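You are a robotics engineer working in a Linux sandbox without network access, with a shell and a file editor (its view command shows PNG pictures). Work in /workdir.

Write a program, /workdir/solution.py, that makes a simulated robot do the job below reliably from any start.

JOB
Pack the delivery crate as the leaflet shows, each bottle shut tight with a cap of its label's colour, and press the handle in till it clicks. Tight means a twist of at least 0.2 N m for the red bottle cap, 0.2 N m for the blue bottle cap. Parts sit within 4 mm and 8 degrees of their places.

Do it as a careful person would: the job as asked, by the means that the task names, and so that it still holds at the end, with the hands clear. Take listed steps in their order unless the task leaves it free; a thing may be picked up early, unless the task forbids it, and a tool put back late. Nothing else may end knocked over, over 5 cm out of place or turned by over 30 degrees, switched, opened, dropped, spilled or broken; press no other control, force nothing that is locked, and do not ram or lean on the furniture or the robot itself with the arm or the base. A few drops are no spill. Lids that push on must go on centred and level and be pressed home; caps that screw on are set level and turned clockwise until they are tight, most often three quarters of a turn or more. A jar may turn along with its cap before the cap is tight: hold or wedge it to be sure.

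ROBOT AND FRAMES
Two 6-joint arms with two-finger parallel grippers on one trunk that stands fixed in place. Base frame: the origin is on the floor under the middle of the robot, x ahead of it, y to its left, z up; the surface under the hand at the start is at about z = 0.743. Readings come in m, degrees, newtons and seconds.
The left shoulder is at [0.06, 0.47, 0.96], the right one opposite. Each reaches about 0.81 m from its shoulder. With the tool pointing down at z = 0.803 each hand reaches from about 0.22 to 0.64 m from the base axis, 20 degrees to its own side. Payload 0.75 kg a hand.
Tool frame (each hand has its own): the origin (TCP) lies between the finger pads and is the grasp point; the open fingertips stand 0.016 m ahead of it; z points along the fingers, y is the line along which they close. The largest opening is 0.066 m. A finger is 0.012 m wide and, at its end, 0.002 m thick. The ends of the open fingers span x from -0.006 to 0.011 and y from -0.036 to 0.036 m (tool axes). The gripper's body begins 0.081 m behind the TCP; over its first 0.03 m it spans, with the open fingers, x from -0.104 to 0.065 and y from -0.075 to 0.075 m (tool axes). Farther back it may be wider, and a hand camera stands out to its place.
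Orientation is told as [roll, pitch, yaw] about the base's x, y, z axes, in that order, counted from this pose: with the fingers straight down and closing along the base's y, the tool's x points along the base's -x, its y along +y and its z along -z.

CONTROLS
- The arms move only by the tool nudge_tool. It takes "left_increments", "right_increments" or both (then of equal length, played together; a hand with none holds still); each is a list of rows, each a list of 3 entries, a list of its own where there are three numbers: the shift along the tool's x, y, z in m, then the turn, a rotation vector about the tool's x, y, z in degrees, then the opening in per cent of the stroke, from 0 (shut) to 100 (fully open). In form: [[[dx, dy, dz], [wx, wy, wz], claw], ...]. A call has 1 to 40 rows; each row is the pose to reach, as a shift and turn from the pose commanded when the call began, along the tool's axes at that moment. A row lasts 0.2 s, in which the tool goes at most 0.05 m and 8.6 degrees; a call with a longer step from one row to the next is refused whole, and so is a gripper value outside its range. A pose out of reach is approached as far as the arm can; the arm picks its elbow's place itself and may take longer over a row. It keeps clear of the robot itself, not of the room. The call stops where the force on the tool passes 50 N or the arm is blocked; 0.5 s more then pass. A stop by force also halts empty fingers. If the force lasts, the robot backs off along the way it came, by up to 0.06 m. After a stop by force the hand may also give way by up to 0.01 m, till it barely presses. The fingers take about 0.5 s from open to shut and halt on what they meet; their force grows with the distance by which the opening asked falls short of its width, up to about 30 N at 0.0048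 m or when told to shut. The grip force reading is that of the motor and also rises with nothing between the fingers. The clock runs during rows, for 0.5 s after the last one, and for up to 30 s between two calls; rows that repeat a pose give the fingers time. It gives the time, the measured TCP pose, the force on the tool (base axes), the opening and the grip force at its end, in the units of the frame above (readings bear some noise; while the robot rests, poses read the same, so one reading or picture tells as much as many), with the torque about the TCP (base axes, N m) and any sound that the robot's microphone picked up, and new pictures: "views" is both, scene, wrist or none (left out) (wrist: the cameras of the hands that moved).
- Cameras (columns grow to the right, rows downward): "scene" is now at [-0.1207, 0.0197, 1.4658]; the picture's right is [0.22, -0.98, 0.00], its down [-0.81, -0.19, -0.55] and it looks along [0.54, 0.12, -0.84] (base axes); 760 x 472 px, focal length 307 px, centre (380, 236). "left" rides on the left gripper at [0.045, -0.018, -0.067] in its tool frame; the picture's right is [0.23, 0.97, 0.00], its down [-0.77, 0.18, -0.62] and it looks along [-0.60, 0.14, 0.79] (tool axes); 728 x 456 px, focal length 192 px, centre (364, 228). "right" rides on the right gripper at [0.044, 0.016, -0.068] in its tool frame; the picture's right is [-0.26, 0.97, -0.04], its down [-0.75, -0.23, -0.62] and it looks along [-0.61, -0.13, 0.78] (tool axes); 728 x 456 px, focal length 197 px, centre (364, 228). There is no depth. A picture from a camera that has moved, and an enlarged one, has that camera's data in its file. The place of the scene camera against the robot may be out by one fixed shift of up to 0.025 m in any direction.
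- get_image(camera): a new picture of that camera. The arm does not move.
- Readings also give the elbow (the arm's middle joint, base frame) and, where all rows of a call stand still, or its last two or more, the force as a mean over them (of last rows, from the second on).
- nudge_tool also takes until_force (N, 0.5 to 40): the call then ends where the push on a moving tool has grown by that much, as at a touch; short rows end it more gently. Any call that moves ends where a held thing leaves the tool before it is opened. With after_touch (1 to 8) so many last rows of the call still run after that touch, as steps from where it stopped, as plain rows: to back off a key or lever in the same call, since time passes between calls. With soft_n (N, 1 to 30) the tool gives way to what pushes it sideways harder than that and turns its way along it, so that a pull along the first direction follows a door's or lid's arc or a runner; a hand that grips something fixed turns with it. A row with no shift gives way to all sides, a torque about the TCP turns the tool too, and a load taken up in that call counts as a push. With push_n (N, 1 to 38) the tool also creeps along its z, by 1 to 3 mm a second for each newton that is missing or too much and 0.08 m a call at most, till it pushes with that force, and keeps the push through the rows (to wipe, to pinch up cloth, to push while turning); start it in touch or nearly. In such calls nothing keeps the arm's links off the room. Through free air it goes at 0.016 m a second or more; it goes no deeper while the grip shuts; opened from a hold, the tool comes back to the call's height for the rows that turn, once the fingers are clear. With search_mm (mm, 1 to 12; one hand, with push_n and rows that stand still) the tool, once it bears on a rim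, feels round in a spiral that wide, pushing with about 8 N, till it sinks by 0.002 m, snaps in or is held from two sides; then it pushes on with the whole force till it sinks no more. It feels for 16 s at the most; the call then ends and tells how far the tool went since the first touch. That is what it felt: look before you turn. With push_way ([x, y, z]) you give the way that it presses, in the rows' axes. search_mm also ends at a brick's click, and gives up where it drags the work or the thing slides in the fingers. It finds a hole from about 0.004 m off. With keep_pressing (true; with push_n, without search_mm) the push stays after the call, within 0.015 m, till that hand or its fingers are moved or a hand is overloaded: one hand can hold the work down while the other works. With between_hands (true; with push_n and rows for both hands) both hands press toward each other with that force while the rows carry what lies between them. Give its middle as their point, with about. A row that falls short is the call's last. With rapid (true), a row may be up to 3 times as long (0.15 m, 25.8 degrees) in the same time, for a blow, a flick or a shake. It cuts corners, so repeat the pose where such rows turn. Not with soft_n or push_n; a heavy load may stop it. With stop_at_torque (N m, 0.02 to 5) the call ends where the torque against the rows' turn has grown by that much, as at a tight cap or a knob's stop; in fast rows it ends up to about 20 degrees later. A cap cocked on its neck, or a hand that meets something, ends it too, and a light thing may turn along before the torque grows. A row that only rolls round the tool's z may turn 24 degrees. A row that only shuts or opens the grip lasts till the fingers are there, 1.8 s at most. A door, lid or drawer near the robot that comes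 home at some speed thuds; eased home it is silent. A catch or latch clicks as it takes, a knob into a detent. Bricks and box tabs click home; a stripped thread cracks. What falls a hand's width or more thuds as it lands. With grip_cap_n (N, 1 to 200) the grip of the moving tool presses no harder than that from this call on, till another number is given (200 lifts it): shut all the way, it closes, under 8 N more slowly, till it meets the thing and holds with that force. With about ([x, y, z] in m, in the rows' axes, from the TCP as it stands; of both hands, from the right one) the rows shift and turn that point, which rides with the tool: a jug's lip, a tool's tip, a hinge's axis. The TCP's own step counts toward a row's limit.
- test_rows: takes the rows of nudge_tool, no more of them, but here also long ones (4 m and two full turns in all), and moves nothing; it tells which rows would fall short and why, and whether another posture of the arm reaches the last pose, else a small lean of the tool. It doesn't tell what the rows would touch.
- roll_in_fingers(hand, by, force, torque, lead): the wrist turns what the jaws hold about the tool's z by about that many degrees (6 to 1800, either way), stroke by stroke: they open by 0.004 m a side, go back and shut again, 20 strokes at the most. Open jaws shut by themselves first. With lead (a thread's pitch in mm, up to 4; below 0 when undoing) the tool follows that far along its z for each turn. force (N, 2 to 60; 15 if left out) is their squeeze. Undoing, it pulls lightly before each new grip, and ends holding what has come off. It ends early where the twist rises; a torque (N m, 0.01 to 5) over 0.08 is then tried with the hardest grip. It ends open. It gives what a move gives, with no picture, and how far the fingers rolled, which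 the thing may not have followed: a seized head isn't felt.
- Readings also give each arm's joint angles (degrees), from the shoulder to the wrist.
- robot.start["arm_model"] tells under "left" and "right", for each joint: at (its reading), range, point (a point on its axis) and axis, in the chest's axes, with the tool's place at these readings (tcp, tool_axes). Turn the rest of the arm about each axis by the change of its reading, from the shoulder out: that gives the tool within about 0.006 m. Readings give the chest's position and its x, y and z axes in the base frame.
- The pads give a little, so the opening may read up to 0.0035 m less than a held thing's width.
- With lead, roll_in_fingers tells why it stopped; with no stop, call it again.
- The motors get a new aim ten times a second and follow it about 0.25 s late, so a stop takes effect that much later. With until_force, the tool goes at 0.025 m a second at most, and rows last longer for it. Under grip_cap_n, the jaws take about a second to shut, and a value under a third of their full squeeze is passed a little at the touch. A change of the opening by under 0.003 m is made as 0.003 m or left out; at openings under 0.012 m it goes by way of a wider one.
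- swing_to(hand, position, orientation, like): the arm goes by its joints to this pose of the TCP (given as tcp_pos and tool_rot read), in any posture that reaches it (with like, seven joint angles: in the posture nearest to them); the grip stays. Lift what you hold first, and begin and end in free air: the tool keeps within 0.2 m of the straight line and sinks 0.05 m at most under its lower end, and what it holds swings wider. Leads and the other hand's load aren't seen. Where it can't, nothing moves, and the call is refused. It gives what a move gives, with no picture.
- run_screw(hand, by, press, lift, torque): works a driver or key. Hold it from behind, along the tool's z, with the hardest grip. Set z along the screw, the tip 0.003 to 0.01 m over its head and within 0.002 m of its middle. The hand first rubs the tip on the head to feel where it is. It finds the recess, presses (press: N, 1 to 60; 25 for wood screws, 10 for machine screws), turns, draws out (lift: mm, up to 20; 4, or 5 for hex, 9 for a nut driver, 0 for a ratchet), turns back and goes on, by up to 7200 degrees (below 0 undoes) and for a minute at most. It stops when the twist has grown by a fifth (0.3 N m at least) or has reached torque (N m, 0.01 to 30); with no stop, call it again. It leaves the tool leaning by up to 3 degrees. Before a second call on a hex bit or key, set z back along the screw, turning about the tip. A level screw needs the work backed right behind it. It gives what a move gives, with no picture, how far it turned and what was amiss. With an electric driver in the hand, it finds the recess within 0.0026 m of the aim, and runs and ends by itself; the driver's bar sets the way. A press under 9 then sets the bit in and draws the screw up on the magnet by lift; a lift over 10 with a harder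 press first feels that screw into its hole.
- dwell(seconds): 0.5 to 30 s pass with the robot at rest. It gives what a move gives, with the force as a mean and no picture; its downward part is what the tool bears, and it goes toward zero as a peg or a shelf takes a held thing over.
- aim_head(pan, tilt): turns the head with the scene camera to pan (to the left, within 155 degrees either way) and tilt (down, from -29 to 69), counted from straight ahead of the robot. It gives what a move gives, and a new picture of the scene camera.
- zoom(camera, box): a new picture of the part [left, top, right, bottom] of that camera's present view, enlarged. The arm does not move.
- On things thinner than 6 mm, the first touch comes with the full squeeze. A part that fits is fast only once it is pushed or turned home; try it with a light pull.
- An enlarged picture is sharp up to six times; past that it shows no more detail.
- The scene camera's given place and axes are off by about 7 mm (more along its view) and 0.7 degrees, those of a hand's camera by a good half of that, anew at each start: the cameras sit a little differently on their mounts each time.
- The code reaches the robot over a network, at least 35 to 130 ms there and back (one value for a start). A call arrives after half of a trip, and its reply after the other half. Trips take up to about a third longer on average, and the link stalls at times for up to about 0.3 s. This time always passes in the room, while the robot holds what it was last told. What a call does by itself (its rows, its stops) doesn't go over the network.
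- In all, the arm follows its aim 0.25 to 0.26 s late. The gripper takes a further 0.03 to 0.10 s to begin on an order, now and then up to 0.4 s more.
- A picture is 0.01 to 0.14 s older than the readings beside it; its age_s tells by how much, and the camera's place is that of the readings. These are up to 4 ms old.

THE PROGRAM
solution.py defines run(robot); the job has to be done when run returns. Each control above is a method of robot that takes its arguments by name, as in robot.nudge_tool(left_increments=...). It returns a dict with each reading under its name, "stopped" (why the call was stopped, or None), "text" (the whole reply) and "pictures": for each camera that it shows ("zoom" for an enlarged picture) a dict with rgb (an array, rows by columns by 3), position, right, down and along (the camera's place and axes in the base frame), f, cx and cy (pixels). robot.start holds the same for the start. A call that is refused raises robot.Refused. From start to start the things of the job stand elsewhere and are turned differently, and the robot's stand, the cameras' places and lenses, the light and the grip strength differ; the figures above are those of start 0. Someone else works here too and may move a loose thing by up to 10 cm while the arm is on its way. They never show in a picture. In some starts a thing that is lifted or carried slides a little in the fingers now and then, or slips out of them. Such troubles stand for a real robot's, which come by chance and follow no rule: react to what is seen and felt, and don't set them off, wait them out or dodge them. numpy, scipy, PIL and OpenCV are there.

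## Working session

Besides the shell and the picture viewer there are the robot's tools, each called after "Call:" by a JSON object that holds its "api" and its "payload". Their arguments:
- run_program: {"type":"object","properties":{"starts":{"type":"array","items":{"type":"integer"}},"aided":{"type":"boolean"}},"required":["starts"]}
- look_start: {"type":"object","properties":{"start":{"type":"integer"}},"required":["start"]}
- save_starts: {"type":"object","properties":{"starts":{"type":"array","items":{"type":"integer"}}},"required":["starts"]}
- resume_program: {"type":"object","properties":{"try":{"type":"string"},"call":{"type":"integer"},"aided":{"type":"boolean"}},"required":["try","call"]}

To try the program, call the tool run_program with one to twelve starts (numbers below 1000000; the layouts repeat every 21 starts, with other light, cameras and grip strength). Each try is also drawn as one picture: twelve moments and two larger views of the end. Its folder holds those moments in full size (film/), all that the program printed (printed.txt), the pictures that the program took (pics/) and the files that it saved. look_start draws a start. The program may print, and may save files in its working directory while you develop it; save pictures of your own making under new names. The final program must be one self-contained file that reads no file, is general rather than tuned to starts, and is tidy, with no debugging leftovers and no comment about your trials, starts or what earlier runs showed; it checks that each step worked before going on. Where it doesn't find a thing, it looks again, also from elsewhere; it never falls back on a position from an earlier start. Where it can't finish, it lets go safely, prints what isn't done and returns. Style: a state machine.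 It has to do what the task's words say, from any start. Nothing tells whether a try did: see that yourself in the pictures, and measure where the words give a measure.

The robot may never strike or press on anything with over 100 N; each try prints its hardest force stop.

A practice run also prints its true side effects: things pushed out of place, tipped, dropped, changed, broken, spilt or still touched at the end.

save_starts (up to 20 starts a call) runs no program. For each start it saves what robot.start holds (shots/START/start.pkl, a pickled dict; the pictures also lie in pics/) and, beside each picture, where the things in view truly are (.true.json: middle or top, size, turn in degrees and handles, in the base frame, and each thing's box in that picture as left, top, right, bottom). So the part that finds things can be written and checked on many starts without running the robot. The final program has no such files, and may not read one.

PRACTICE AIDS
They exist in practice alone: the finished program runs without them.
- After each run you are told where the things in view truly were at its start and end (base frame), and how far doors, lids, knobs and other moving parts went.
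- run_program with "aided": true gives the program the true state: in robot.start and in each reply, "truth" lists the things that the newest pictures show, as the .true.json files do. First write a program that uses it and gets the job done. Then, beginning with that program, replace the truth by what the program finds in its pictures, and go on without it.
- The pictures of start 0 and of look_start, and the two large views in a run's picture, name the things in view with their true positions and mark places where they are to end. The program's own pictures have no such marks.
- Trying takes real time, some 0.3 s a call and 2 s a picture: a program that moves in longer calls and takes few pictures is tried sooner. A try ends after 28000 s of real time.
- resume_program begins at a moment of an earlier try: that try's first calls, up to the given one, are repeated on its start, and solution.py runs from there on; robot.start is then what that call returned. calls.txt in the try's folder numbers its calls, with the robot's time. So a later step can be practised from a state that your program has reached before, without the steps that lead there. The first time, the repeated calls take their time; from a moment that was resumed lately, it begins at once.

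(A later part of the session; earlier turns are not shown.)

```bash
cd /workdir && cat src/geom.py src/models.py src/arms.py
```

```text
import collections
import functools
import itertools
import math
from dataclasses import dataclass, field

import cv2
import numpy as np
from scipy import ndimage
from scipy.spatial import ConvexHull
from scipy.spatial.transform import Rotation
from scipy.stats import qmc

# ---------------------------------------------------------------- geometry

MM = 1e-3
DEG = math.pi / 180
X, Y, Z = np.eye(3)


def unit(v):
    v = np.asarray(v, float)
    return v / np.maximum(np.linalg.norm(v, axis=-1, keepdims=True), 1e-12)


def norm(v):
    return float(np.linalg.norm(v))


def wrap(angle, period=2 * math.pi):
    return (angle + period / 2) % period - period / 2


def rot(vector):
    return cv2.Rodrigues(np.asarray(vector, float))[0]


def rotvec(matrix):
    return Rotation.from_matrix(matrix).as_rotvec()


def pose(position=(0, 0, 0), rotation=None):
    T = np.eye(4)
    T[:3, 3] = position
    if rotation is not None:
        T[:3, :3] = rotation
    return T


def upright(x, y, z, yaw):
    return pose((x, y, z), rot(Z * yaw))


def yaw_of(T):
    return math.atan2(T[1, 0], T[0, 0])


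def lean_of(T):
    return math.acos(min(1.0, max(-1.0, T[2, 2])))


def inverse(T):
    return pose(-T[:3, :3].T @ T[:3, 3], T[:3, :3].T)


def apply(T, points):
    return np.asarray(points, float) @ T[:3, :3].T + T[:3, 3]


def shifted(T, shift):
    return pose(T[:3, 3] + shift, T[:3, :3])


def nudged(T, step):
    """T shifted by step[:3] and turned about its own origin by step[3:], in the outer axes."""
    return pose(T[:3, 3] + step[:3], rot(step[3:]) @ T[:3, :3])


def step_to(A, B):
    """The step for which nudged(A, step) is B."""
    return np.r_[B[:3, 3] - A[:3, 3], rotvec(B[:3, :3] @ A[:3, :3].T)]


# ---------------------------------------------------------------- kinematics

TOOL_DOWN = np.diag([-1.0, 1.0, -1.0])
UPPER_ARM, FOREARM, HAND = 0.30594, 0.300, 0.1997
ELBOW_OFFSET = 11.31 * DEG
JOINT_LOW = np.array([-110, -60, 25, -130, 12, -168]) * DEG
JOINT_HIGH = np.array([110, 68, 170, 130, 122, 168]) * DEG


def tool_pose(position, angles):
    return pose(position, Rotation.from_euler("xyz", angles, degrees=True).as_matrix() @ TOOL_DOWN)


def tool_angles(T):
    return Rotation.from_matrix(T[:3, :3] @ TOOL_DOWN).as_euler("xyz", degrees=True)


def tool_axes(heading, tilt=0.0):
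    """Fingers closing level, pointing down but for a tilt toward the heading."""
    return rot(Z * heading) @ rot(-Y * tilt) @ TOOL_DOWN


def forward(shoulder, q):
    """Tool pose, joint axes and points on them, for joint angles counted as on the right arm."""
    R = rot(Z * q[0])
    side = R[:, 1]
    elbow = shoulder + R @ rot(Y * (q[1] + ELBOW_OFFSET))[:, 2] * UPPER_ARM
    R = R @ rot(Y * (q[1] + q[2]))
    along = R[:, 2]
    wrist = elbow + along * FOREARM
    R = R @ rot(Z * q[3]) @ rot(Y * q[4])
    axes = np.array([Z, side, side, along, R[:, 1], R[:, 2]])
    points = np.array([shoulder, shoulder, elbow, wrist, wrist, wrist])
    return pose(wrist + R[:, 2] * HAND, R @ rot(Z * q[5])), axes, points


def jacobian(shoulder, q):
    T, axes, points = forward(shoulder, q)
    return np.vstack([np.cross(axes, T[:3, 3] - points).T, axes.T])


def joints_for(shoulder, T):
    """Elbow-up joint angles for one or many tool poses; the arm is stretched where they are out of reach."""
    x, y, z = np.moveaxis(T[..., :3, 3] - T[..., :3, 2] * HAND - shoulder, -1, 0)
    bend = np.arccos(np.clip((x * x + y * y + z * z - UPPER_ARM ** 2 - FOREARM ** 2) / (2 * UPPER_ARM * FOREARM), -1, 1))
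    heading = np.arctan2(y, x)
    slope = np.arctan2(np.hypot(x, y), z) + np.arctan2(UPPER_ARM * np.sin(bend), FOREARM + UPPER_ARM * np.cos(bend))

    def turned(u, v, angle):
        cos, sin = np.cos(angle)[..., None], np.sin(angle)[..., None]
        return cos * u + sin * v, cos * v - sin * u

    ahead, side = turned(T[..., 0, :3], T[..., 1, :3], heading)
    along, across = turned(T[..., 2, :3], ahead, slope)
    return np.stack([heading, slope - bend - ELBOW_OFFSET, bend + ELBOW_OFFSET, np.arctan2(side[..., 2], across[..., 2]),
                     np.arccos(np.clip(along[..., 2], -1, 1)), np.arctan2(along[..., 1], -along[..., 0])], axis=-1)


class Linkage:
    """An arm's true geometry: errors of the joints' zeros, of the shoulder's place and of the tool's."""

    SPREAD = np.r_[np.array([0.8, 0.4, 0.4, 2.2, 2, 2.2]) * DEG, np.array([7, 2.5, 1.5, 0.3, 0.3, 0.3]) * MM, [0.15 * DEG] * 3]

    def __init__(self, shoulder):
        self.shoulder, self.errors = np.asarray(shoulder, float), np.zeros(len(self.SPREAD))

    @property
    def base(self):
        return self.shoulder + self.errors[6:9]

    def tool(self, q, errors=None):
        e = self.errors if errors is None else errors
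        return forward(self.shoulder + e[6:9], q + e[:6])[0] @ pose(e[9:12], rot(e[12:]))

    def joints(self, T):
        e = self.errors
        return joints_for(self.base, T @ inverse(pose(e[9:12], rot(e[12:])))) - e[:6]


# ---------------------------------------------------------------- shapes

GREEN, WOOD, RED, BLUE, CYAN, BROWN, GREY, YELLOW, BLACK, DARK, OPAQUE, CLEAR = range(12)


class Solid:
    """A convex piece of one colour, given by its corners in mm.

    OPAQUE pieces only hide what is behind them, CLEAR ones only take up room."""

    def __init__(self, corners, colour, traced=True):
        self.corners = np.asarray(corners, float) * MM
        self.colour = colour
        self.traced = traced and colour < OPAQUE
        self.middle = (self.corners.min(0) + self.corners.max(0)) / 2
        self.radius = np.linalg.norm(self.corners - self.middle, axis=1).max()
        hull = ConvexHull(self.corners)
        planes, face = np.unique(np.round(hull.equations, 6) + 0.0, axis=0, return_inverse=True)
        self.normals, self.offsets = planes[:, :3], -planes[:, 3]
        self.edges = []
        for i, (triangle, others) in enumerate(zip(hull.simplices, hull.neighbors)):
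            for k, j in enumerate(others):
                sides = self.normals[face[i]], self.normals[face[j]]
                if j > i and sides[0] @ sides[1] < 0.99999:
                    self.edges.append((*self.corners[np.delete(triangle, k)], *sides))

    def edge_points(self, spacing):
        """Rows of point, direction of its edge and the normals of the two faces there."""
        rows = []
        for a, b, n1, n2 in self.edges:
            count = max(1, round(norm(b - a) / spacing))
            rows += [(a + (b - a) * (k + 0.5) / count, unit(b - a), n1, n2) for k in range(count)]
        return np.array(rows)


class Shape:
    """A rigid set of solids with its origin in the middle of its foot."""

    def __init__(self, name, solids, symmetry=1, colour=WOOD, mass=0.02):
        self.name, self.solids, self.symmetry, self.colour, self.mass = name, solids, symmetry, colour, mass
        self.corners = np.vstack([s.corners for s in solids])
        self.low, self.high = self.corners.min(0), self.corners.max(0)
        self.middle, self.radius = (self.low + self.high) / 2, norm(self.high - self.low) / 2
        self.normals, self.offsets = np.vstack([s.normals for s in solids]), np.hstack([s.offsets for s in solids])
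        self.core = np.array([s.middle for s in solids])
        self.first_faces = np.cumsum([0] + [len(s.offsets) for s in solids[:-1]])
        traced = [(s.edge_points(2 * MM), s.colour) for s in solids if s.traced]
        self.trace = np.vstack([np.zeros((0, 4, 3))] + [rows for rows, _ in traced])
        self.trace_colour = np.array([colour for rows, colour in traced for _ in rows], int)
        skin = np.vstack([self.corners] + [s.edge_points(5 * MM)[:, 0] for s in solids])
        self.skin = skin[np.unique(np.round(skin / (4 * MM)), axis=0, return_index=True)[1]]
        points = qmc.scale(qmc.Halton(3, scramble=False).random(1200), self.low, self.high)
        inside = np.array([(points @ s.normals.T < s.offsets).all(1) & (s.colour < OPAQUE) for s in solids])
        rows = np.flatnonzero(inside.any(0))[:100]
        self.flesh, self.flesh_colour = points[rows], np.array([solids[k].colour for k in inside.argmax(0)[rows]], int)


def span(extent):
    return (-extent / 2, extent / 2) if np.isscalar(extent) else extent


def box(x, y, z):
    return list(itertools.product(span(x), span(y), span(z)))


def plate(x, y, z):
    return list(itertools.product(span(x), span(y), [z]))


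def ring(diameter, z, sides=40):
    return [(diameter / 2 * math.cos(a), diameter / 2 * math.sin(a), z)
            for a in np.arange(sides) * 2 * math.pi / sides]


def rounded_square(side, radius, z):
    core = side / 2 - radius
    return [(i * (core + radius * math.cos(a)), j * (core + radius * math.sin(a)), z)
            for i in (-1, 1) for j in (-1, 1) for a in np.linspace(0, math.pi / 2, 6)]


FLOOR, RIM = 10, 64.2


def crate_shape():
    wall = (FLOOR, RIM)
    solids = [Solid(box(173.8, 139.8, (0, FLOOR)), WOOD)]
    for s, colour in ((-1, RED), (1, BLUE)):
        solids += [Solid(box(159.6, (62.3 * s, 69.9 * s), wall), WOOD),
                   Solid(box(27.2, (58.5 * s, 62.3 * s), wall), WOOD),
                   Solid(box((79.8 * s, 86.9 * s), 139.8, wall), colour),
                   Solid(box((97 * s, 101 * s), 29, (24, 57)), OPAQUE)]
        for t in (-1, 1):
            solids += [Solid(box((75.8 * s, 79.8 * s), (3.4 * t, 62.3 * t), wall), colour),
                       Solid(box((20.3 * t, 75.8 * t), (58.5 * s, 62.3 * s), wall), WOOD),
                       Solid(box((86.9 * s, 97 * s), (10.6 * t, 14.5 * t), (24, 57)), OPAQUE)]
    return Shape("crate", solids)


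def bottle_shape(name, label, drink):
    def body(side, *heights):
        return [corner for z in heights for corner in rounded_square(side, 8.3, z)]

    brim = rounded_square(45.5, 16, 106)
    return Shape(name, [Solid(body(51, 3.5, 55), drink), Solid(body(53.7, 55, 92.1), label),
                        Solid(body(53.3, 92.1) + rounded_square(48, 9, 98) + brim, drink),
                        Solid(brim + ring(35, 115, 16), drink, traced=False),
                        Solid(body(53.7, 0, 55), CLEAR),
                        Solid(ring(30, 115, 16) + ring(30, 137.7, 16), CLEAR)], symmetry=4, colour=label, mass=0.265)


def cap_shape(name, colour):
    return Shape(name, [Solid(ring(35.4, 0) + ring(35.4, 16.1), colour)], symmetry=0, colour=colour)


def handle_shape():
    bar = [(x, y, 161.3 + z) for x in (-87.6, 87.6) for y, z, _ in ring(19.7, 0, 24)]
    legs = [Solid(box((87.6 * s, 96.1 * s), 19.6, (0.6, 174)), WOOD) for s in (-1, 1)]
    return Shape("handle", legs + [Solid(bar, BROWN)], symmetry=2)


def finger_shape(s):
    """The finger on the side s of the tool's y, with the jaws shut."""
    tip = plate((-1.8, 8.0), (0.1 * s, 1.7 * s), 16)
    waist = plate((-17.7, 16.9), (4.5 * s, 21.6 * s), -28.6)
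    root = plate((-27.6, 34.4), (5 * s, 30 * s), -52)
    return Shape("finger", [Solid(tip + waist, BLACK), Solid(waist + root, OPAQUE),
                            Solid(root + plate((-30, 29), (6 * s, 30 * s), -84), OPAQUE)])


CRATE = crate_shape()
LONG_DIVIDER = Shape("long divider", [Solid(box(157.6, 6, (0, 23.7)), WOOD), Solid(box(27.1, 6, (23.7, 48)), WOOD)]
                     + [Solid(box((20.4 * s, 78.8 * s), 6, (23.7, 48)), WOOD) for s in (-1, 1)], symmetry=2)
SHORT_DIVIDER = Shape("short divider", [Solid(box(123.6, 6, (24.1, 48)), WOOD)]
                      + [Solid(box((3.4 * s, 61.8 * s), 6, (0, 24.1)), WOOD) for s in (-1, 1)], symmetry=2)
DIVIDERS = LONG_DIVIDER, SHORT_DIVIDER
STAND = Shape("stand", [Solid(box(80, 103.6, (0, 5.5)), WOOD)]
              + [Solid(box(80, (y + 3.8 * s, y + 11.6 * s), (5.5, 18.8)), WOOD) for y in (-40, 0, 40) for s in (-1, 1)],
              symmetry=2)
ICE_PACK = Shape("ice pack", [Solid(box(53.6, 25.6, (0, 85.7)) + plate(47.8, 20, 89.3), CYAN),
                              Solid(ring(12, 89.3, 12) + ring(12, 96, 12), GREY)], symmetry=2, colour=CYAN)
BOTTLE = {RED: bottle_shape("red bottle", RED, DARK), BLUE: bottle_shape("blue bottle", BLUE, WOOD)}
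CAP = {RED: cap_shape("red cap", RED), BLUE: cap_shape("blue cap", BLUE)}
HANDLE = handle_shape()
FINGERS = {s: finger_shape(s) for s in (-1, 1)}
PALM = Shape("palm", [Solid(box((-32, 36), 156, (-118, -80)), OPAQUE),
                      Solid(box((-108, -30), 50, (-152, -94)), OPAQUE),
                      Solid(box((-34, 24), 60, (-225, -118)), OPAQUE)])
LENS_HOUSING = Shape("camera", [Solid(box(22, 22, (-24, -1)), OPAQUE)])
LIMB = Shape("limb", [Solid(box(64, 80, (-20, 320)), OPAQUE)])
PLATFORM = Shape("platform", [Solid(box((-300, 170), 1160, (800, 840)), OPAQUE)])


# ---------------------------------------------------------------- the robot

STROKE = 0.066
PAD, TIP = np.array([[2.7, 0, 9], [2.7, 0, 16]]) * MM
JOINT_GIVE = np.array([0, 0.24, 0.272, 0.72, 0.72, 0]) * DEG
JOINT_FRICTION = np.array([0.23, 0.19, 0.27, 0.09, 0.14, 0.2]) * DEG
LOAD_FRICTION = np.array([0, 0.117, 0.112, 0, 0, 0]) * DEG
SHOULDER_TORQUE = 8.2


class Setback(Exception):
    """A step did not go as planned."""


def line_between(A, B, stride, turn=5 * DEG):
    """Poses from A (left out) to B, no more than stride and turn apart."""
    step = step_to(A, B)
    count = math.ceil(max(norm(step[:3]) / stride, norm(step[3:]) / turn, 1))
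    return [nudged(A, step * k / count) for k in range(1, count + 1)]


class Arm:
    """One arm: where its hand truly is, and moves that make up for the joints' give and friction."""

    def __init__(self, rig, side, start):
        self.rig, self.side = rig, side
        self.shoulder = np.add(start["chest position"], start["arm_model"][side]["point"][1])
        self.linkage, self.trim = Linkage(self.shoulder), np.eye(4)
        self.load = self.commanded = None
        self.opening = STROKE
        self.mount = self.told_mount = inverse(self.pose_in(start)) @ camera_pose(start["pictures"][side])
        inward = -np.sign(self.shoulder[1])
        self.home = joints_for(self.shoulder, pose(self.shoulder + (0.28, 0.08 * inward, 0.13), tool_axes(60 * DEG * inward, 42 * DEG)))
        self.read(start)

    def pose_in(self, reply):
        return tool_pose(reply[self.side + "_tcp_pos"], reply[self.side + "_tool_rot"])

    def read(self, reply):
        self.width, self.posture = reply[self.side + "_grip_width"], reply[self.side + "_joint angles"]
        self.force, self.moment = (np.array(reply[self.side + name]) for name in ("_ft_force", "_moment"))
        self.note_pose(self.pose_in(reply))

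    def note_pose(self, reading):
        """New frames for the hand and its camera; earlier pictures keep the old ones."""
        self.q = joints_for(self.shoulder, reading)
        self.hand = Frame(self.tool(self.q))
        self.eye = Frame(self.mount, self.hand)
        if self.load:
            self.load.parent = self.hand

    @property
    def twist(self):
        """The torque against a clockwise turn about the upright, as the wrist's last joint feels it."""
        along = forward(self.shoulder, self.q)[0][:3, 2]
        return self.moment @ along / along[2]

    @property
    def at_home(self):
        return np.abs(self.q - self.home).max() < 3 * DEG

    def tool(self, q):
        return self.linkage.tool(q) @ self.trim

    def joints(self, T):
        return self.linkage.joints(T @ inverse(self.trim))

    def gripper(self, hand, width):
        return ([Body(FINGERS[s], pose(Y * s * width / 2), hand) for s in (-1, 1)]
                + [Body(PALM, np.eye(4), hand), Body(LENS_HOUSING, self.mount, hand)])

    def limbs(self, q):
        _, axes, points = forward(self.linkage.base, q + self.linkage.errors[:6])
        ways = unit(points[2:4] - points[1:3])
        return [Body(LIMB, pose(joint, np.c_[np.cross(axes[1], way), axes[1], way])) for joint, way in zip(points[1:3], ways)]

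    def parts(self):
        return self.gripper(self.hand, self.width) + self.limbs(self.q)

    def torques(self, q, press=0.0):
        """What the joints bear at q, while the hand presses down with so many newtons."""
        T, axes, points = forward(self.shoulder, q)
        carried = (self.load.shape.mass * self.load.scale ** 3 if self.load else 0) - press / 9.81
        masses = ((1, 0.50, 0.3 * points[1] + 0.7 * points[2]), (2, 0.46, 0.38 * points[2] + 0.62 * points[3]),
                  (5, 0.47, points[3] + 0.095 * T[:3, 2]), (5, carried, apply(T, PAD)))
        return sum(9.81 * mass * (np.cross(Z, place - points) * axes).sum(1) * (np.arange(6) <= last)
                   for last, mass, place in masses)

    def aim(self, q, ways=0, press=0.0):
        """The pose to command so that joints which move those ways come to rest at q."""
        torque = self.torques(q, press)
        friction = JOINT_FRICTION + LOAD_FRICTION * np.abs(torque)
        return forward(self.shoulder, q - JOINT_GIVE * torque + friction * ways)[0]

    def paced(self, path):
        """The path with more rows where the shoulder lifts near its limit, as it stalls there in haste."""
        for a, b in zip([self.q] + path, path):
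            stride = max(0.5, 1.5 * (SHOULDER_TORQUE - self.torques(a)[1])) * DEG
            yield from np.linspace(a, b, 1 + max(1, math.ceil((a[1] - b[1]) / stride)))[1:]

    def relax(self):
        """Command the pose where the arm is, so that it presses on nothing and its command is known."""
        aim = self.aim(self.q)
        self.rig.call("swing_to", hand=self.side, position=aim[:3, 3].tolist(), orientation=tool_angles(aim).tolist(), like=list(self.posture))
        self.commanded = aim

    def send(self, aims, **options):
        """Command these poses, a row each. Gives the last reply."""
        if self.commanded is None:
            self.relax()
        aims = [T for A, B in zip([self.commanded] + aims, aims) for T in line_between(A, B, 0.048, 8.3 * DEG)]
        for part in np.array_split(np.array(aims), math.ceil(len(aims) / 28)):
            steps = [step_to(np.eye(4), inverse(self.commanded) @ T) for T in part]
            claw = float(np.clip(100 * self.opening / STROKE, 0, 100))
            rows = [[step[:3].round(6).tolist(), (step[3:] / DEG).round(4).tolist(), claw] for step in steps]
            reply = self.rig.call("nudge_tool", **{self.side + "_increments": rows}, **options)
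            self.commanded = None if reply["stopped"] else part[-1]
            if reply["stopped"]:
                raise Setback(f"the {self.side} arm was stopped: {reply['stopped']}")
        return reply

    def follow(self, path, press=0.0, **options):
        """Go through these joint angles, a row each, while the downward push grows to press."""
        aims, ways, turning, path = [], np.zeros(6), self.q, list(self.paced(path))
        for k, q in enumerate(path, 1):
            moved = (np.abs(q - turning) > 0.06 * DEG) | ((q - turning) * ways > 0)
            ways, turning = np.where(moved, np.sign(q - turning), ways), np.where(moved, q, turning)
            aims.append(self.aim(q, ways, press * k / len(path)))
        return self.send(aims, **options)

    def glide(self, *poses, speed=0.1, **options):
        """Move the hand along straight lines through these poses."""
        line = [T for A, B in zip((self.hand.T,) + poses, poses) for T in line_between(A, B, 0.2 * speed)]
        return self.follow([self.joints(T) for T in line], **options)

    def sweep(self, start, end, stride=0.035):
        """Joint angles from start (left out) to end, about a stride of the hand apart."""
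        steps = [jacobian(self.shoulder, start + (end - start) * t) @ (end - start) for t in (0, 0.5, 1)]
        count = math.ceil(max(max(norm(step[:3]), 0.33 * norm(step[3:])) for step in steps) / stride + 1e-6)
        return [start + (end - start) * k / count for k in range(1, count + 1)]

    def swing(self, start, end, stride=0.035):
        """Like sweep, but the wrist rises plumb and the hand turns about the upright; None where the joints cannot."""
        A, B = self.tool(start), self.tool(end)
        wrists = [apply(T, -HAND * Z) - self.shoulder for T in (A, B)]
        first, last = (np.array([math.hypot(x, y), math.atan2(y, x), z]) for x, y, z in wrists)
        _, _, z, w = Rotation.from_matrix(B[:3, :3] @ A[:3, :3].T).as_quat()
        rough = (end - start) @ (1, 0, 0, 0, 0, -1)
        turn = rough + wrap(2 * math.atan2(z, w) - rough)
        tip = rotvec(rot(-Z * turn) @ B[:3, :3] @ A[:3, :3].T)
        poses = []
        for share in np.linspace(0, 1, len(self.sweep(start, end, stride)) + 1):
            radius, heading, height = first + (last - first) * share
            R = rot(Z * turn * share) @ rot(tip * share) @ A[:3, :3]
            poses.append(pose(self.shoulder + rot(Z * heading) @ (radius, 0, height) + R[:, 2] * HAND, R))
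        path = self.joints(np.array(poses))
        within = np.all((path > JOINT_LOW - 4 * DEG) & (path < JOINT_HIGH + 4 * DEG))
        return list(path[1:]) if within and np.abs(np.diff(path, axis=0)).max() < 12 * stride else None

    def set_jaws(self, opening):
        self.opening = opening
        if self.commanded is None:
            self.relax()
        self.send([self.commanded] * 2)
        return self.width

    def lean(self, force):
        self.send([self.aim(self.q, 0, force)] * 2)


class Rig:
    """The robot: its two arms and three cameras."""

    def __init__(self, robot):
        self.robot = robot
        self.left, self.right = self.arms = [Arm(self, side, robot.start) for side in ("left", "right")]
        self.platform = Body(PLATFORM, np.eye(4))
        self.lenses = dict(robot.start["pictures"])
        self.head = Frame(camera_pose(self.lenses["scene"]))
        self.gains = dict.fromkeys(self.lenses, np.ones(3))
        self.settled, self.clicked = True, False

    def call(self, control, **arguments):
        try:
            reply = getattr(self.robot, control)(**arguments)
        except self.robot.Refused as refusal:
            raise Setback(f"{control} was refused: {refusal}") from refusal
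        self.settled = control not in ("nudge_tool", "swing_to", "aim_head")
        self.clicked |= any(sound in str(reply.get("heard")) for sound in ("snap", "click"))
        if "left_tcp_pos" in reply:
            for arm in self.arms:
                arm.read(reply)
        return reply

    def other(self, arm):
        return self.right if arm is self.left else self.left

    def parts(self):
        return self.left.parts() + self.right.parts() + [self.platform]

    def aim_head(self, pan, tilt):
        self.lenses["scene"] = self.call("aim_head", pan=pan, tilt=tilt)["pictures"]["scene"]
        self.head = Frame(camera_pose(self.lenses["scene"]))

    def eye(self, arm):
        return arm.eye if arm else self.head

    def shoot(self, arm=None, box=None):
        """A new picture from an arm's camera, else the scene camera's; of a part of its view, if a box is given."""
        camera = arm.side if arm else "scene"
        if not self.settled:
            self.call("dwell", seconds=0.5)
        if box is None:
            data = self.call("get_image", camera=camera)["pictures"][camera]
        else:
            data = self.call("zoom", camera=camera, box=[int(v) for v in box])["pictures"]["zoom"]
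        if arm:
            arm.note_pose(camera_pose(data) @ inverse(arm.told_mount))
        return Picture(data, self.eye(arm), self.gains[camera], self.parts())

    def balance(self, arm, table):
        camera = arm.side if arm else "scene"
        self.gains[camera] = self.gains[camera] * self.shoot(arm).colour_cast(table)

    def box_around(self, points, arm=None, most=6.0):
        """The part of a camera's view that holds these points."""
        lens = self.lenses[arm.side if arm else "scene"]
        size, local = np.array(lens["rgb"].shape[1::-1]), apply(inverse(self.eye(arm).pose), points)
        pixels = np.clip(size / 2 + lens["f"] * local[:, :2] / np.maximum(local[:, 2:], 1e-3), 0, size)
        half = size / 2 * np.clip((np.ptp(pixels, axis=0) / size).max(), 1 / most, 1)
        middle = np.clip((pixels.min(0) + pixels.max(0)) / 2, half, size - half)
        return np.r_[middle - half, middle + half]
```

```bash
cd /workdir && cat src/planner.py
```

```text
# ---------------------------------------------------------------- planning

@dataclass
class Pinch:
    """Where the pads may take a shape (mm): the point between them, the way they close, the width there, and what speaks against it."""
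    point: tuple
    way: np.ndarray
    width: float
    cost: float = 0.0
    bite: float = 7.0


def around(point, diameter, cost=0.0):
    return [Pinch(point, rot(Z * angle * DEG) @ X, diameter, cost) for angle in range(0, 180, 15)]


BY_THE_EDGES = [Pinch((x, 0, 24), Z, 48, 4 - bite / 4, bite) for x in (-42, -9, 9, 42) for bite in (-0.5, 1.5, 5)]
PINCHES = {LONG_DIVIDER: [Pinch((x, 0, z), Y, 6, abs(x) / 80 + (z > 35)) for x in (0, -38, 38) for z in (35, 42)] + BY_THE_EDGES,
           SHORT_DIVIDER: [Pinch((x, 0, z), Y, 6, abs(x) / 80 + (z > 35)) for x in (-24, 24, -36, 36) for z in (35, 42)] + BY_THE_EDGES,
           ICE_PACK: [Pinch((0, 0, 73), rot(Z * skew * DEG) @ Y, 25.6, abs(skew) / 10) for skew in (0, -12, 12, -24, 24, -35, 35)]
           + [Pinch((0, 0, 73), rot(Z * skew * DEG) @ X, 53.6, 0.5 + abs(skew) / 10) for skew in (0, -12, 12)],
           HANDLE: [Pinch((0, 0, 161.3), rot(X * lean * DEG) @ Y, 19.7, 0, 14) for lean in range(-30, 31, 15)]
           + [Pinch((x, 0, 161.3), Z, 19.7, 2, 6) for x in (0, -35, 35)] + [Pinch((x, 0, 115), X, 8.5, 2.5, 5) for x in (-91.8, 91.8)],
           CRATE: [Pinch((0, y, 54), Y, 11.4) for y in (-64.2, 64.2)] + [Pinch((x, y, 54), X, 11.1) for x in (-81.3, 81.3) for y in (-35, 35)],
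           **{shape: around((0, 0, 126), 30) + [Pinch((0, 0, 68), way, 53.7, 2.5, 4) for way in (X, Y)] for shape in BOTTLE.values()},
           **{shape: around((0, 0, 11), 35.4) + around((0, 0, 5), 35.4, 2) for shape in CAP.values()}}
REACH, STANDOFF, CAP_OPENING = 0.598, 0.05, 0.05
COMMON_GROUND, MEETING_POINT = (0.35, 0.0), (0.30, 0.0, 1.02)


@dataclass(eq=False)
class Grip:
    """A hand's pose T in a thing's frame."""
    arm: Arm
    T: np.ndarray
    width: float
    cost: float
    opening: float = STROKE


@dataclass
class Carry:
    """A thing, its grip and the frame that it is brought to; there the other hand may take it over."""
    thing: Body
    grip: Grip
    goal: Frame
    cost: float
    onward: "Carry" = None


def pinch_point(thing):
    return np.multiply(PINCHES[thing.shape][0].point, MM)


def strain(arm, poses, *rises):
    """What it costs an arm to hold these poses, and so much above them; without bound where it cannot."""
    worst = 0
    for rise in rises:
        q = arm.joints(pose(Z * rise) @ poses)
        room = np.minimum(q - JOINT_LOW, JOINT_HIGH - q)
        cost = np.exp(-np.abs(room) / (12 * DEG)).sum(-1) + 0.2 * q[..., 3] ** 2 + 0.03 * q[..., 5] ** 2
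        worst = np.maximum(worst, np.where(room.min(-1) > 0, cost, np.inf))
    return worst + 1.5 * (1 + poses[..., 2, 2])


def backed_off(T, distance):
    return T @ pose(-Z * distance)


def crowding(gap):
    return math.inf if gap < 0.5 * MM else 1.5 * math.exp(-gap / (4 * MM))


def can_meet(a, b):
    """Whether one hand may take a thing from the other: the wrists apart, and the fingers apart or crosswise."""
    def apart(z):
        return norm((a.T - b.T) @ (0, 0, z, 1))

    return a.arm is not b.arm and apart(-0.1) > 0.14 and (apart(0.01) > 0.024 or apart(-0.1) > 0.2 and abs(a.T[:, 1] @ b.T[:, 1]) < 0.2)


def cheapest(bounds, checked):
    """Check the entries of a table of least costs in their order, for a while; gives the best carry that the checks yield."""
    best, patience = None, 400
    for index in zip(*np.unravel_index(np.argsort(bounds, axis=None), bounds.shape)):
        if bounds[index] >= (best.cost if best else math.inf) or patience < 0:
            break
        carry = checked(bounds[index], *index)
        if carry:
            patience -= 8 if best else 1
            best = carry if carry.cost < (best.cost if best else math.inf) else best
    return best


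class Planner:
    """Chooses arms, grips and ways through the air."""

    def __init__(self, place):
        self.place, self.failed = place, []

    def grips_for(self, thing):
        grips = []
        for pinch, sign, angle in itertools.product(PINCHES[thing.shape], (-1, 1), range(0, 360, 10)):
            way = sign * pinch.way
            along = rot(way * angle * DEG) @ (X if abs(way[2]) > 0.1 else Z)
            T = pose(np.multiply(pinch.point, MM * thing.scale), np.c_[np.cross(way, along), way, along]) @ pose(pinch.bite * MM * Z - TIP)
            lever = norm((thing.point(np.multiply(pinch.point, MM)) - thing.middle)[:2])
            grips += [Grip(arm, T, pinch.width * MM * thing.scale, pinch.cost + (230 * lever * thing.shape.mass) ** 2) for arm in self.place.rig.arms]
        for grip, carry in itertools.product(grips, self.failed):
            grip.cost += 1.5 * (carry.thing.shape is thing.shape and carry.grip.arm is grip.arm and norm(carry.grip.T - grip.T) < 0.4)
        return grips

    def reaching(self, grips, frames, *rises):
        """The strain of each grip on a thing in each frame; without bound where the hand would be in the table."""
        costs, places = np.empty((len(grips), len(frames))), np.array([frame.pose for frame in frames]).reshape(-1, 4, 4)
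        corners = np.vstack([part.point(part.shape.corners) for part in self.place.rig.left.gripper(Frame(np.eye(4)), 0.03)])
        for arm in self.place.rig.arms:
            rows = [k for k, grip in enumerate(grips) if grip.arm is arm]
            poses = places @ np.array([grips[k].T for k in rows]).reshape(-1, 1, 4, 4)
            lowest = (poses[..., 2, :3] @ corners[ConvexHull(corners).vertices].T).min(-1) + poses[..., 2, 3]
            costs[rows] = np.where(lowest > self.place.table.T[2, 3], strain(arm, poses, *rises), np.inf)
        return costs

    def within_reach(self, thing, frames, *rises):
        """The grips that reach a thing in some of the frames, and their costs in each."""
        grips = self.grips_for(thing)
        costs = self.reaching(grips, frames, *rises) + [[grip.cost] for grip in grips]
        rows = np.flatnonzero(np.isfinite(costs).any(1))
        return [grips[k] for k in rows], costs[rows]

    def hand_gap(self, arm, T, opening, obstacles):
        """The gap around an open hand that comes up to T to take or leave a thing."""
        gap = math.inf
        for distance in (0, 0.02, STANDOFF):
            if gap > 0:
                gap = min(gap, self.place.clearance(arm.gripper(Frame(backed_off(T, distance)), opening), obstacles))
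        return gap

    def taking(self, thing, grip, obstacles):
        """The cost of the crowding around a grip; sets the opening to come with."""
        T, best = thing.pose @ grip.T, math.inf
        if grip.width < STROKE - 6 * MM and min(thing.gap(part) for part in grip.arm.gripper(Frame(T), STROKE)) > 1 * MM:
            for opening in np.minimum(STROKE, grip.width + np.array([0.024, 0.014, 0.008, 0.036])):
                play = min([(opening - grip.width) / 2] + [thing.gap(part) for part in grip.arm.gripper(Frame(T), opening)[:2]])
                if crowding(play) + 0.1 < best:
                    cost = crowding(play) + crowding(self.hand_gap(grip.arm, T, opening, obstacles))
                    best, grip.opening = min((best, grip.opening), (cost, opening))
        return best

    def leaving(self, thing, grip, frame):
        return crowding(self.hand_gap(grip.arm, frame.pose @ grip.T, grip.width + 0.008, self.place.obstacles(thing)))

    def can_take(self, thing, obstacles):
        grips, costs = self.within_reach(thing, [thing], 0, 0.03)
        return any(self.taking(thing, grips[k], obstacles) < 1.5 for k in np.argsort(costs[:, 0])[:200])

    def carry(self, thing, goals, drop, extra_costs=0.0):
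        """The best way to bring a thing plumb down by drop into one of the goal frames, or None."""
        grips, costs = self.within_reach(thing, [thing], 0, 0.03)
        taking = functools.cache(lambda g: self.taking(thing, grips[g], self.place.obstacles(thing)))

        def checked(cost, g, k):
            return taking(g) < math.inf and Carry(thing, grips[g], goals[k], cost + taking(g) + self.leaving(thing, grips[g], goals[k]))

        return cheapest(costs + self.reaching(grips, goals, 0, drop) + extra_costs, checked)

    def relay(self, thing, goals, drop, in_air):
        """The best way to one of the goals with a change of grip, on the table or from hand to hand; or None."""
        firsts, takes = self.within_reach(thing, [thing], 0, 0.03)
        seconds, puts = self.within_reach(thing, goals, 0, drop)
        if in_air:
            turns = Rotation.random(600, random_state=0).as_matrix()
            spots, tolls = [Frame(pose(MEETING_POINT, R) @ pose(-thing.shape.middle * thing.scale)) for R in turns], np.zeros(600)
            there, onward = (0.4 * self.reaching(grips, spots, 0) for grips in (firsts, seconds))
        else:
            spots, tolls = self.place.free_spots(thing, pinch_point(thing), COMMON_GROUND)
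            there, onward = (self.reaching(grips, spots, 0, 0.03) for grips in (firsts, seconds))
        taking = functools.cache(lambda g: self.taking(thing, firsts[g], self.place.obstacles(thing)))
        leaving = functools.cache(lambda grip, frame: self.leaving(thing, grip, frame))

        def checked(_, g, h):
            goal, s = goals[puts[h].argmin()], (there[g] + onward[h] + tolls).argmin()
            cost = takes[g, 0] + there[g, s] + tolls[s] + onward[h, s] + puts[h].min() + taking(g) + leaving(seconds[h], goal) + 1
            if cost == math.inf:
                return None
            change = leaving(firsts[g], spots[s]) + leaving(seconds[h], spots[s])
            tolls[s] += min(change, 3) / 10
            if not in_air:
                return Carry(thing, firsts[g], spots[s], cost + change)
            seconds[h].opening = min(STROKE, seconds[h].width + 0.024)
            giver = firsts[g].arm.gripper(Frame(firsts[g].T, spots[s]), firsts[g].width + 0.02)
            change += 3 * crowding(self.hand_gap(seconds[h].arm, spots[s].pose @ seconds[h].T, seconds[h].opening, giver) - 6 * MM)
            return Carry(thing, firsts[g], spots[s], cost + change, Carry(thing, seconds[h], goal, 0))

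        costs = np.array([(row + tolls + onward).min(1, initial=math.inf) for row in there]).reshape(len(firsts), len(seconds))
        if in_air:
            costs += [[0 if can_meet(a, b) else math.inf for b in seconds] for a in firsts] or 0
        return cheapest(costs + takes + puts.min(1), checked)

    def set_aside(self, thing, avoided):
        """The best way to bring a thing onto a free spot away from another thing, or None. The crate is only pushed a little."""
        if thing.shape is CRATE:
            spots = self.place.crate_shifts()
            gaps = np.array([Body(CRATE, spot.pose, None, thing.scale).gap(avoided, 0.1) for spot in spots])
            return self.carry(thing, spots, 0, np.where(gaps > thing.gap(avoided, 0.1) + 5 * MM, -80 * gaps, np.inf))
        spots, tolls = self.place.free_spots(thing, pinch_point(thing), np.add(COMMON_GROUND, (0, 0.5 * thing.middle[1])))
        apart = np.array([norm((spot.pose[:3, 3] - avoided.middle)[:2]) for spot in spots]) - avoided.radius
        return self.carry(thing, spots, 0.02, tolls + 8 * np.exp(-apart / 0.06))

    def fetch(self, thing):
        """The best way to bring a thing onto a spot near both arms, or None."""
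        spots, tolls = self.place.free_spots(thing, thing.shape.middle, COMMON_GROUND)
        far = [max(norm(apply(spot.pose, thing.shape.middle) - arm.shoulder) for arm in self.place.rig.arms) for spot in spots]
        return self.carry(thing, spots, 0.02, tolls + 50 * np.maximum(0, np.subtract(far, 0.56)))

    def put_back(self, arm):
        """A way to put a held thing down on the table."""
        thing, grip = arm.load, Grip(arm, inverse(arm.load.T), arm.width + 3 * MM, 0)
        spots, tolls = self.place.free_spots(thing, pinch_point(thing), np.add(COMMON_GROUND, (0, 0.4 * arm.shoulder[1])))
        carry = cheapest(self.reaching([grip], spots, 0, 0.02)[0] + tolls,
                         lambda cost, k: Carry(thing, grip, spots[k], cost + self.leaving(thing, grip, spots[k])))
        if not carry:
            raise Setback(f"there is no place to put the {thing.shape.name} down")
        return carry

    def stroke(self, cap):
        """An arm, its hand's first pose from a cap's middle and the degrees of a clockwise stroke: as long and as upright as can be."""
        best, point = (math.inf, None), cap.point(pinch_point(cap))
        for tilt, sign, arm in itertools.product((0, 10, 15, 20, 25, 30, 35, 40, 45), (1, -1), self.place.rig.arms):
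            if tilt / 15 + 0.7 >= best[0]:
                break
            turns = np.array([pose(rotation=tool_axes(-heading * DEG, sign * tilt * DEG)) @ pose(-PAD) for heading in range(0, 360, 10)])
            poses, obstacles = pose(point) @ turns, self.place.obstacles(cap, cap.parent)
            costs, rolls = strain(arm, poses, 0, 0.025), arm.joints(poses)[:, 5]
            for k in np.flatnonzero(np.isfinite(costs)):
                costs[k] += crowding(self.place.clearance(arm.gripper(Frame(poses[k]), CAP_OPENING), obstacles) - 3 * MM)
            for first, count in itertools.product(range(36), range(4, 19)):
                rows = (first + np.arange(count + 1)) % 36
                cost = tilt / 15 + 12 / count + costs[rows].max()
                if cost < best[0] and np.abs(np.diff(rolls[rows])).max() < 1:
                    best = cost, arm, turns[first], 10 * count
        if best[1] is None:
            raise Setback(f"no hand can turn the {cap.shape.name}")
        return best[1:]

    def push(self, thing, point, opening):
        """An arm, and the pose in a thing's frame in which its fingertips, astride its x, rest on a point of it."""
        leans = itertools.product(range(-60, 61, 10), range(-20, 21, 10), (0, math.pi))
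        touches = np.array([pose(point, rot(X * aside * DEG) @ tool_axes(heading, tilt * DEG)) @ pose(-TIP) for tilt, aside, heading in leans])
        options = [(cost + 2 * abs(touch[1, 2]), arm, touch) for arm in self.place.rig.arms
                   for cost, touch in zip(strain(arm, thing.pose @ touches, -0.02, 0.02), touches)]
        for cost, arm, touch in sorted(options, key=lambda option: option[0]):
            if cost < math.inf and self.hand_gap(arm, thing.pose @ touch, opening, self.place.obstacles(thing)) > 4 * MM:
                return arm, touch
        raise Setback(f"no hand can press the {thing.shape.name}")

    def gap_at(self, arm, q, obstacles):
        hand = Frame(arm.tool(q))
        movers = arm.gripper(hand, max(arm.width, arm.opening)) + arm.limbs(q)[1:]
        if arm.load:
            movers.append(Body(arm.load.shape, arm.load.T, hand, arm.load.scale))
        return self.place.clearance(movers, obstacles)

    def route(self, arm, end):
        """Joint angles that lead the arm through free air to those of end, no higher than needed. Bottles stay upright."""
        def rising(q, level, retreat):
            """Corners from q up to a level: plumb as far as the arm reaches, then toward the shoulder."""
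            T = arm.tool(q)
            wrist = apply(T, -HAND * Z) - arm.linkage.base
            radius, rise = norm(wrist[:2]), max(0, level - T[2, 3])
            plumb = np.clip(math.sqrt(max(0, REACH ** 2 - radius ** 2)) - wrist[2], 0, rise)
            needed = max(0, radius - math.sqrt(REACH ** 2 - (wrist[2] + rise) ** 2))
            moves = (plumb, 0), (rise, needed), (rise, max(needed, min(retreat, radius - 0.25)))
            return [arm.joints(shifted(T, Z * up - unit(wrist * (1, 1, 0)) * back)) for up, back in moves]

        obstacles, legs = self.place.obstacles(arm.load) + self.place.rig.other(arm).parts(), {}
        ends = [(arm.tool(q)[:3, 3], self.gap_at(arm, q, obstacles)) for q in (arm.q, end)]
        may_spill = arm.load and arm.load.shape in BOTTLE.values() and lean_of(arm.load.pose) < 12 * DEG

        def is_free(q):
            wanted = min(gap - 1.5 * MM + 0.08 * norm((arm.tool(q)[:3, 3] - point) * (1, 1, 0.1)) for point, gap in ends)
            tipped = may_spill and lean_of(arm.tool(q) @ arm.load.T) > 15 * DEG
            return not tipped and self.gap_at(arm, q, obstacles) >= min(wanted, 0.012)

        def leg(a, b):
            key = tuple(np.r_[a, b].round(4))
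            if key not in legs:
                legs[key] = None
                for move in (arm.swing, arm.sweep):
                    steps = move(a, b, 0.012)
                    if steps and all(is_free(q) for k in (2, 0, 1, 3) for q in steps[k::4]):
                        legs[key] = steps[::-3][::-1] + [b]
                        break
            return legs[key]

        lowest = min(point[2] for point, _ in ends)
        for retreat, level in itertools.product((0, 0.08, 0.2), np.arange(lowest, max(1.15, lowest + 0.1), 0.02)):
            corners = np.array(rising(arm.q, level, retreat) + rising(end, level, retreat)[::-1])
            corners = [arm.q, *corners.clip(JOINT_LOW - 2 * DEG, JOINT_HIGH + 2 * DEG), end]
            pairs = [(a, b) for a, b in zip(corners, corners[1:]) if np.abs(a - b).max() > 1e-4]
            if all(leg(a, b) for a, b in pairs):
                return [q for a, b in pairs for q in leg(a, b)] or [end]
        raise Setback(f"the {arm.side} arm has no free way")
```

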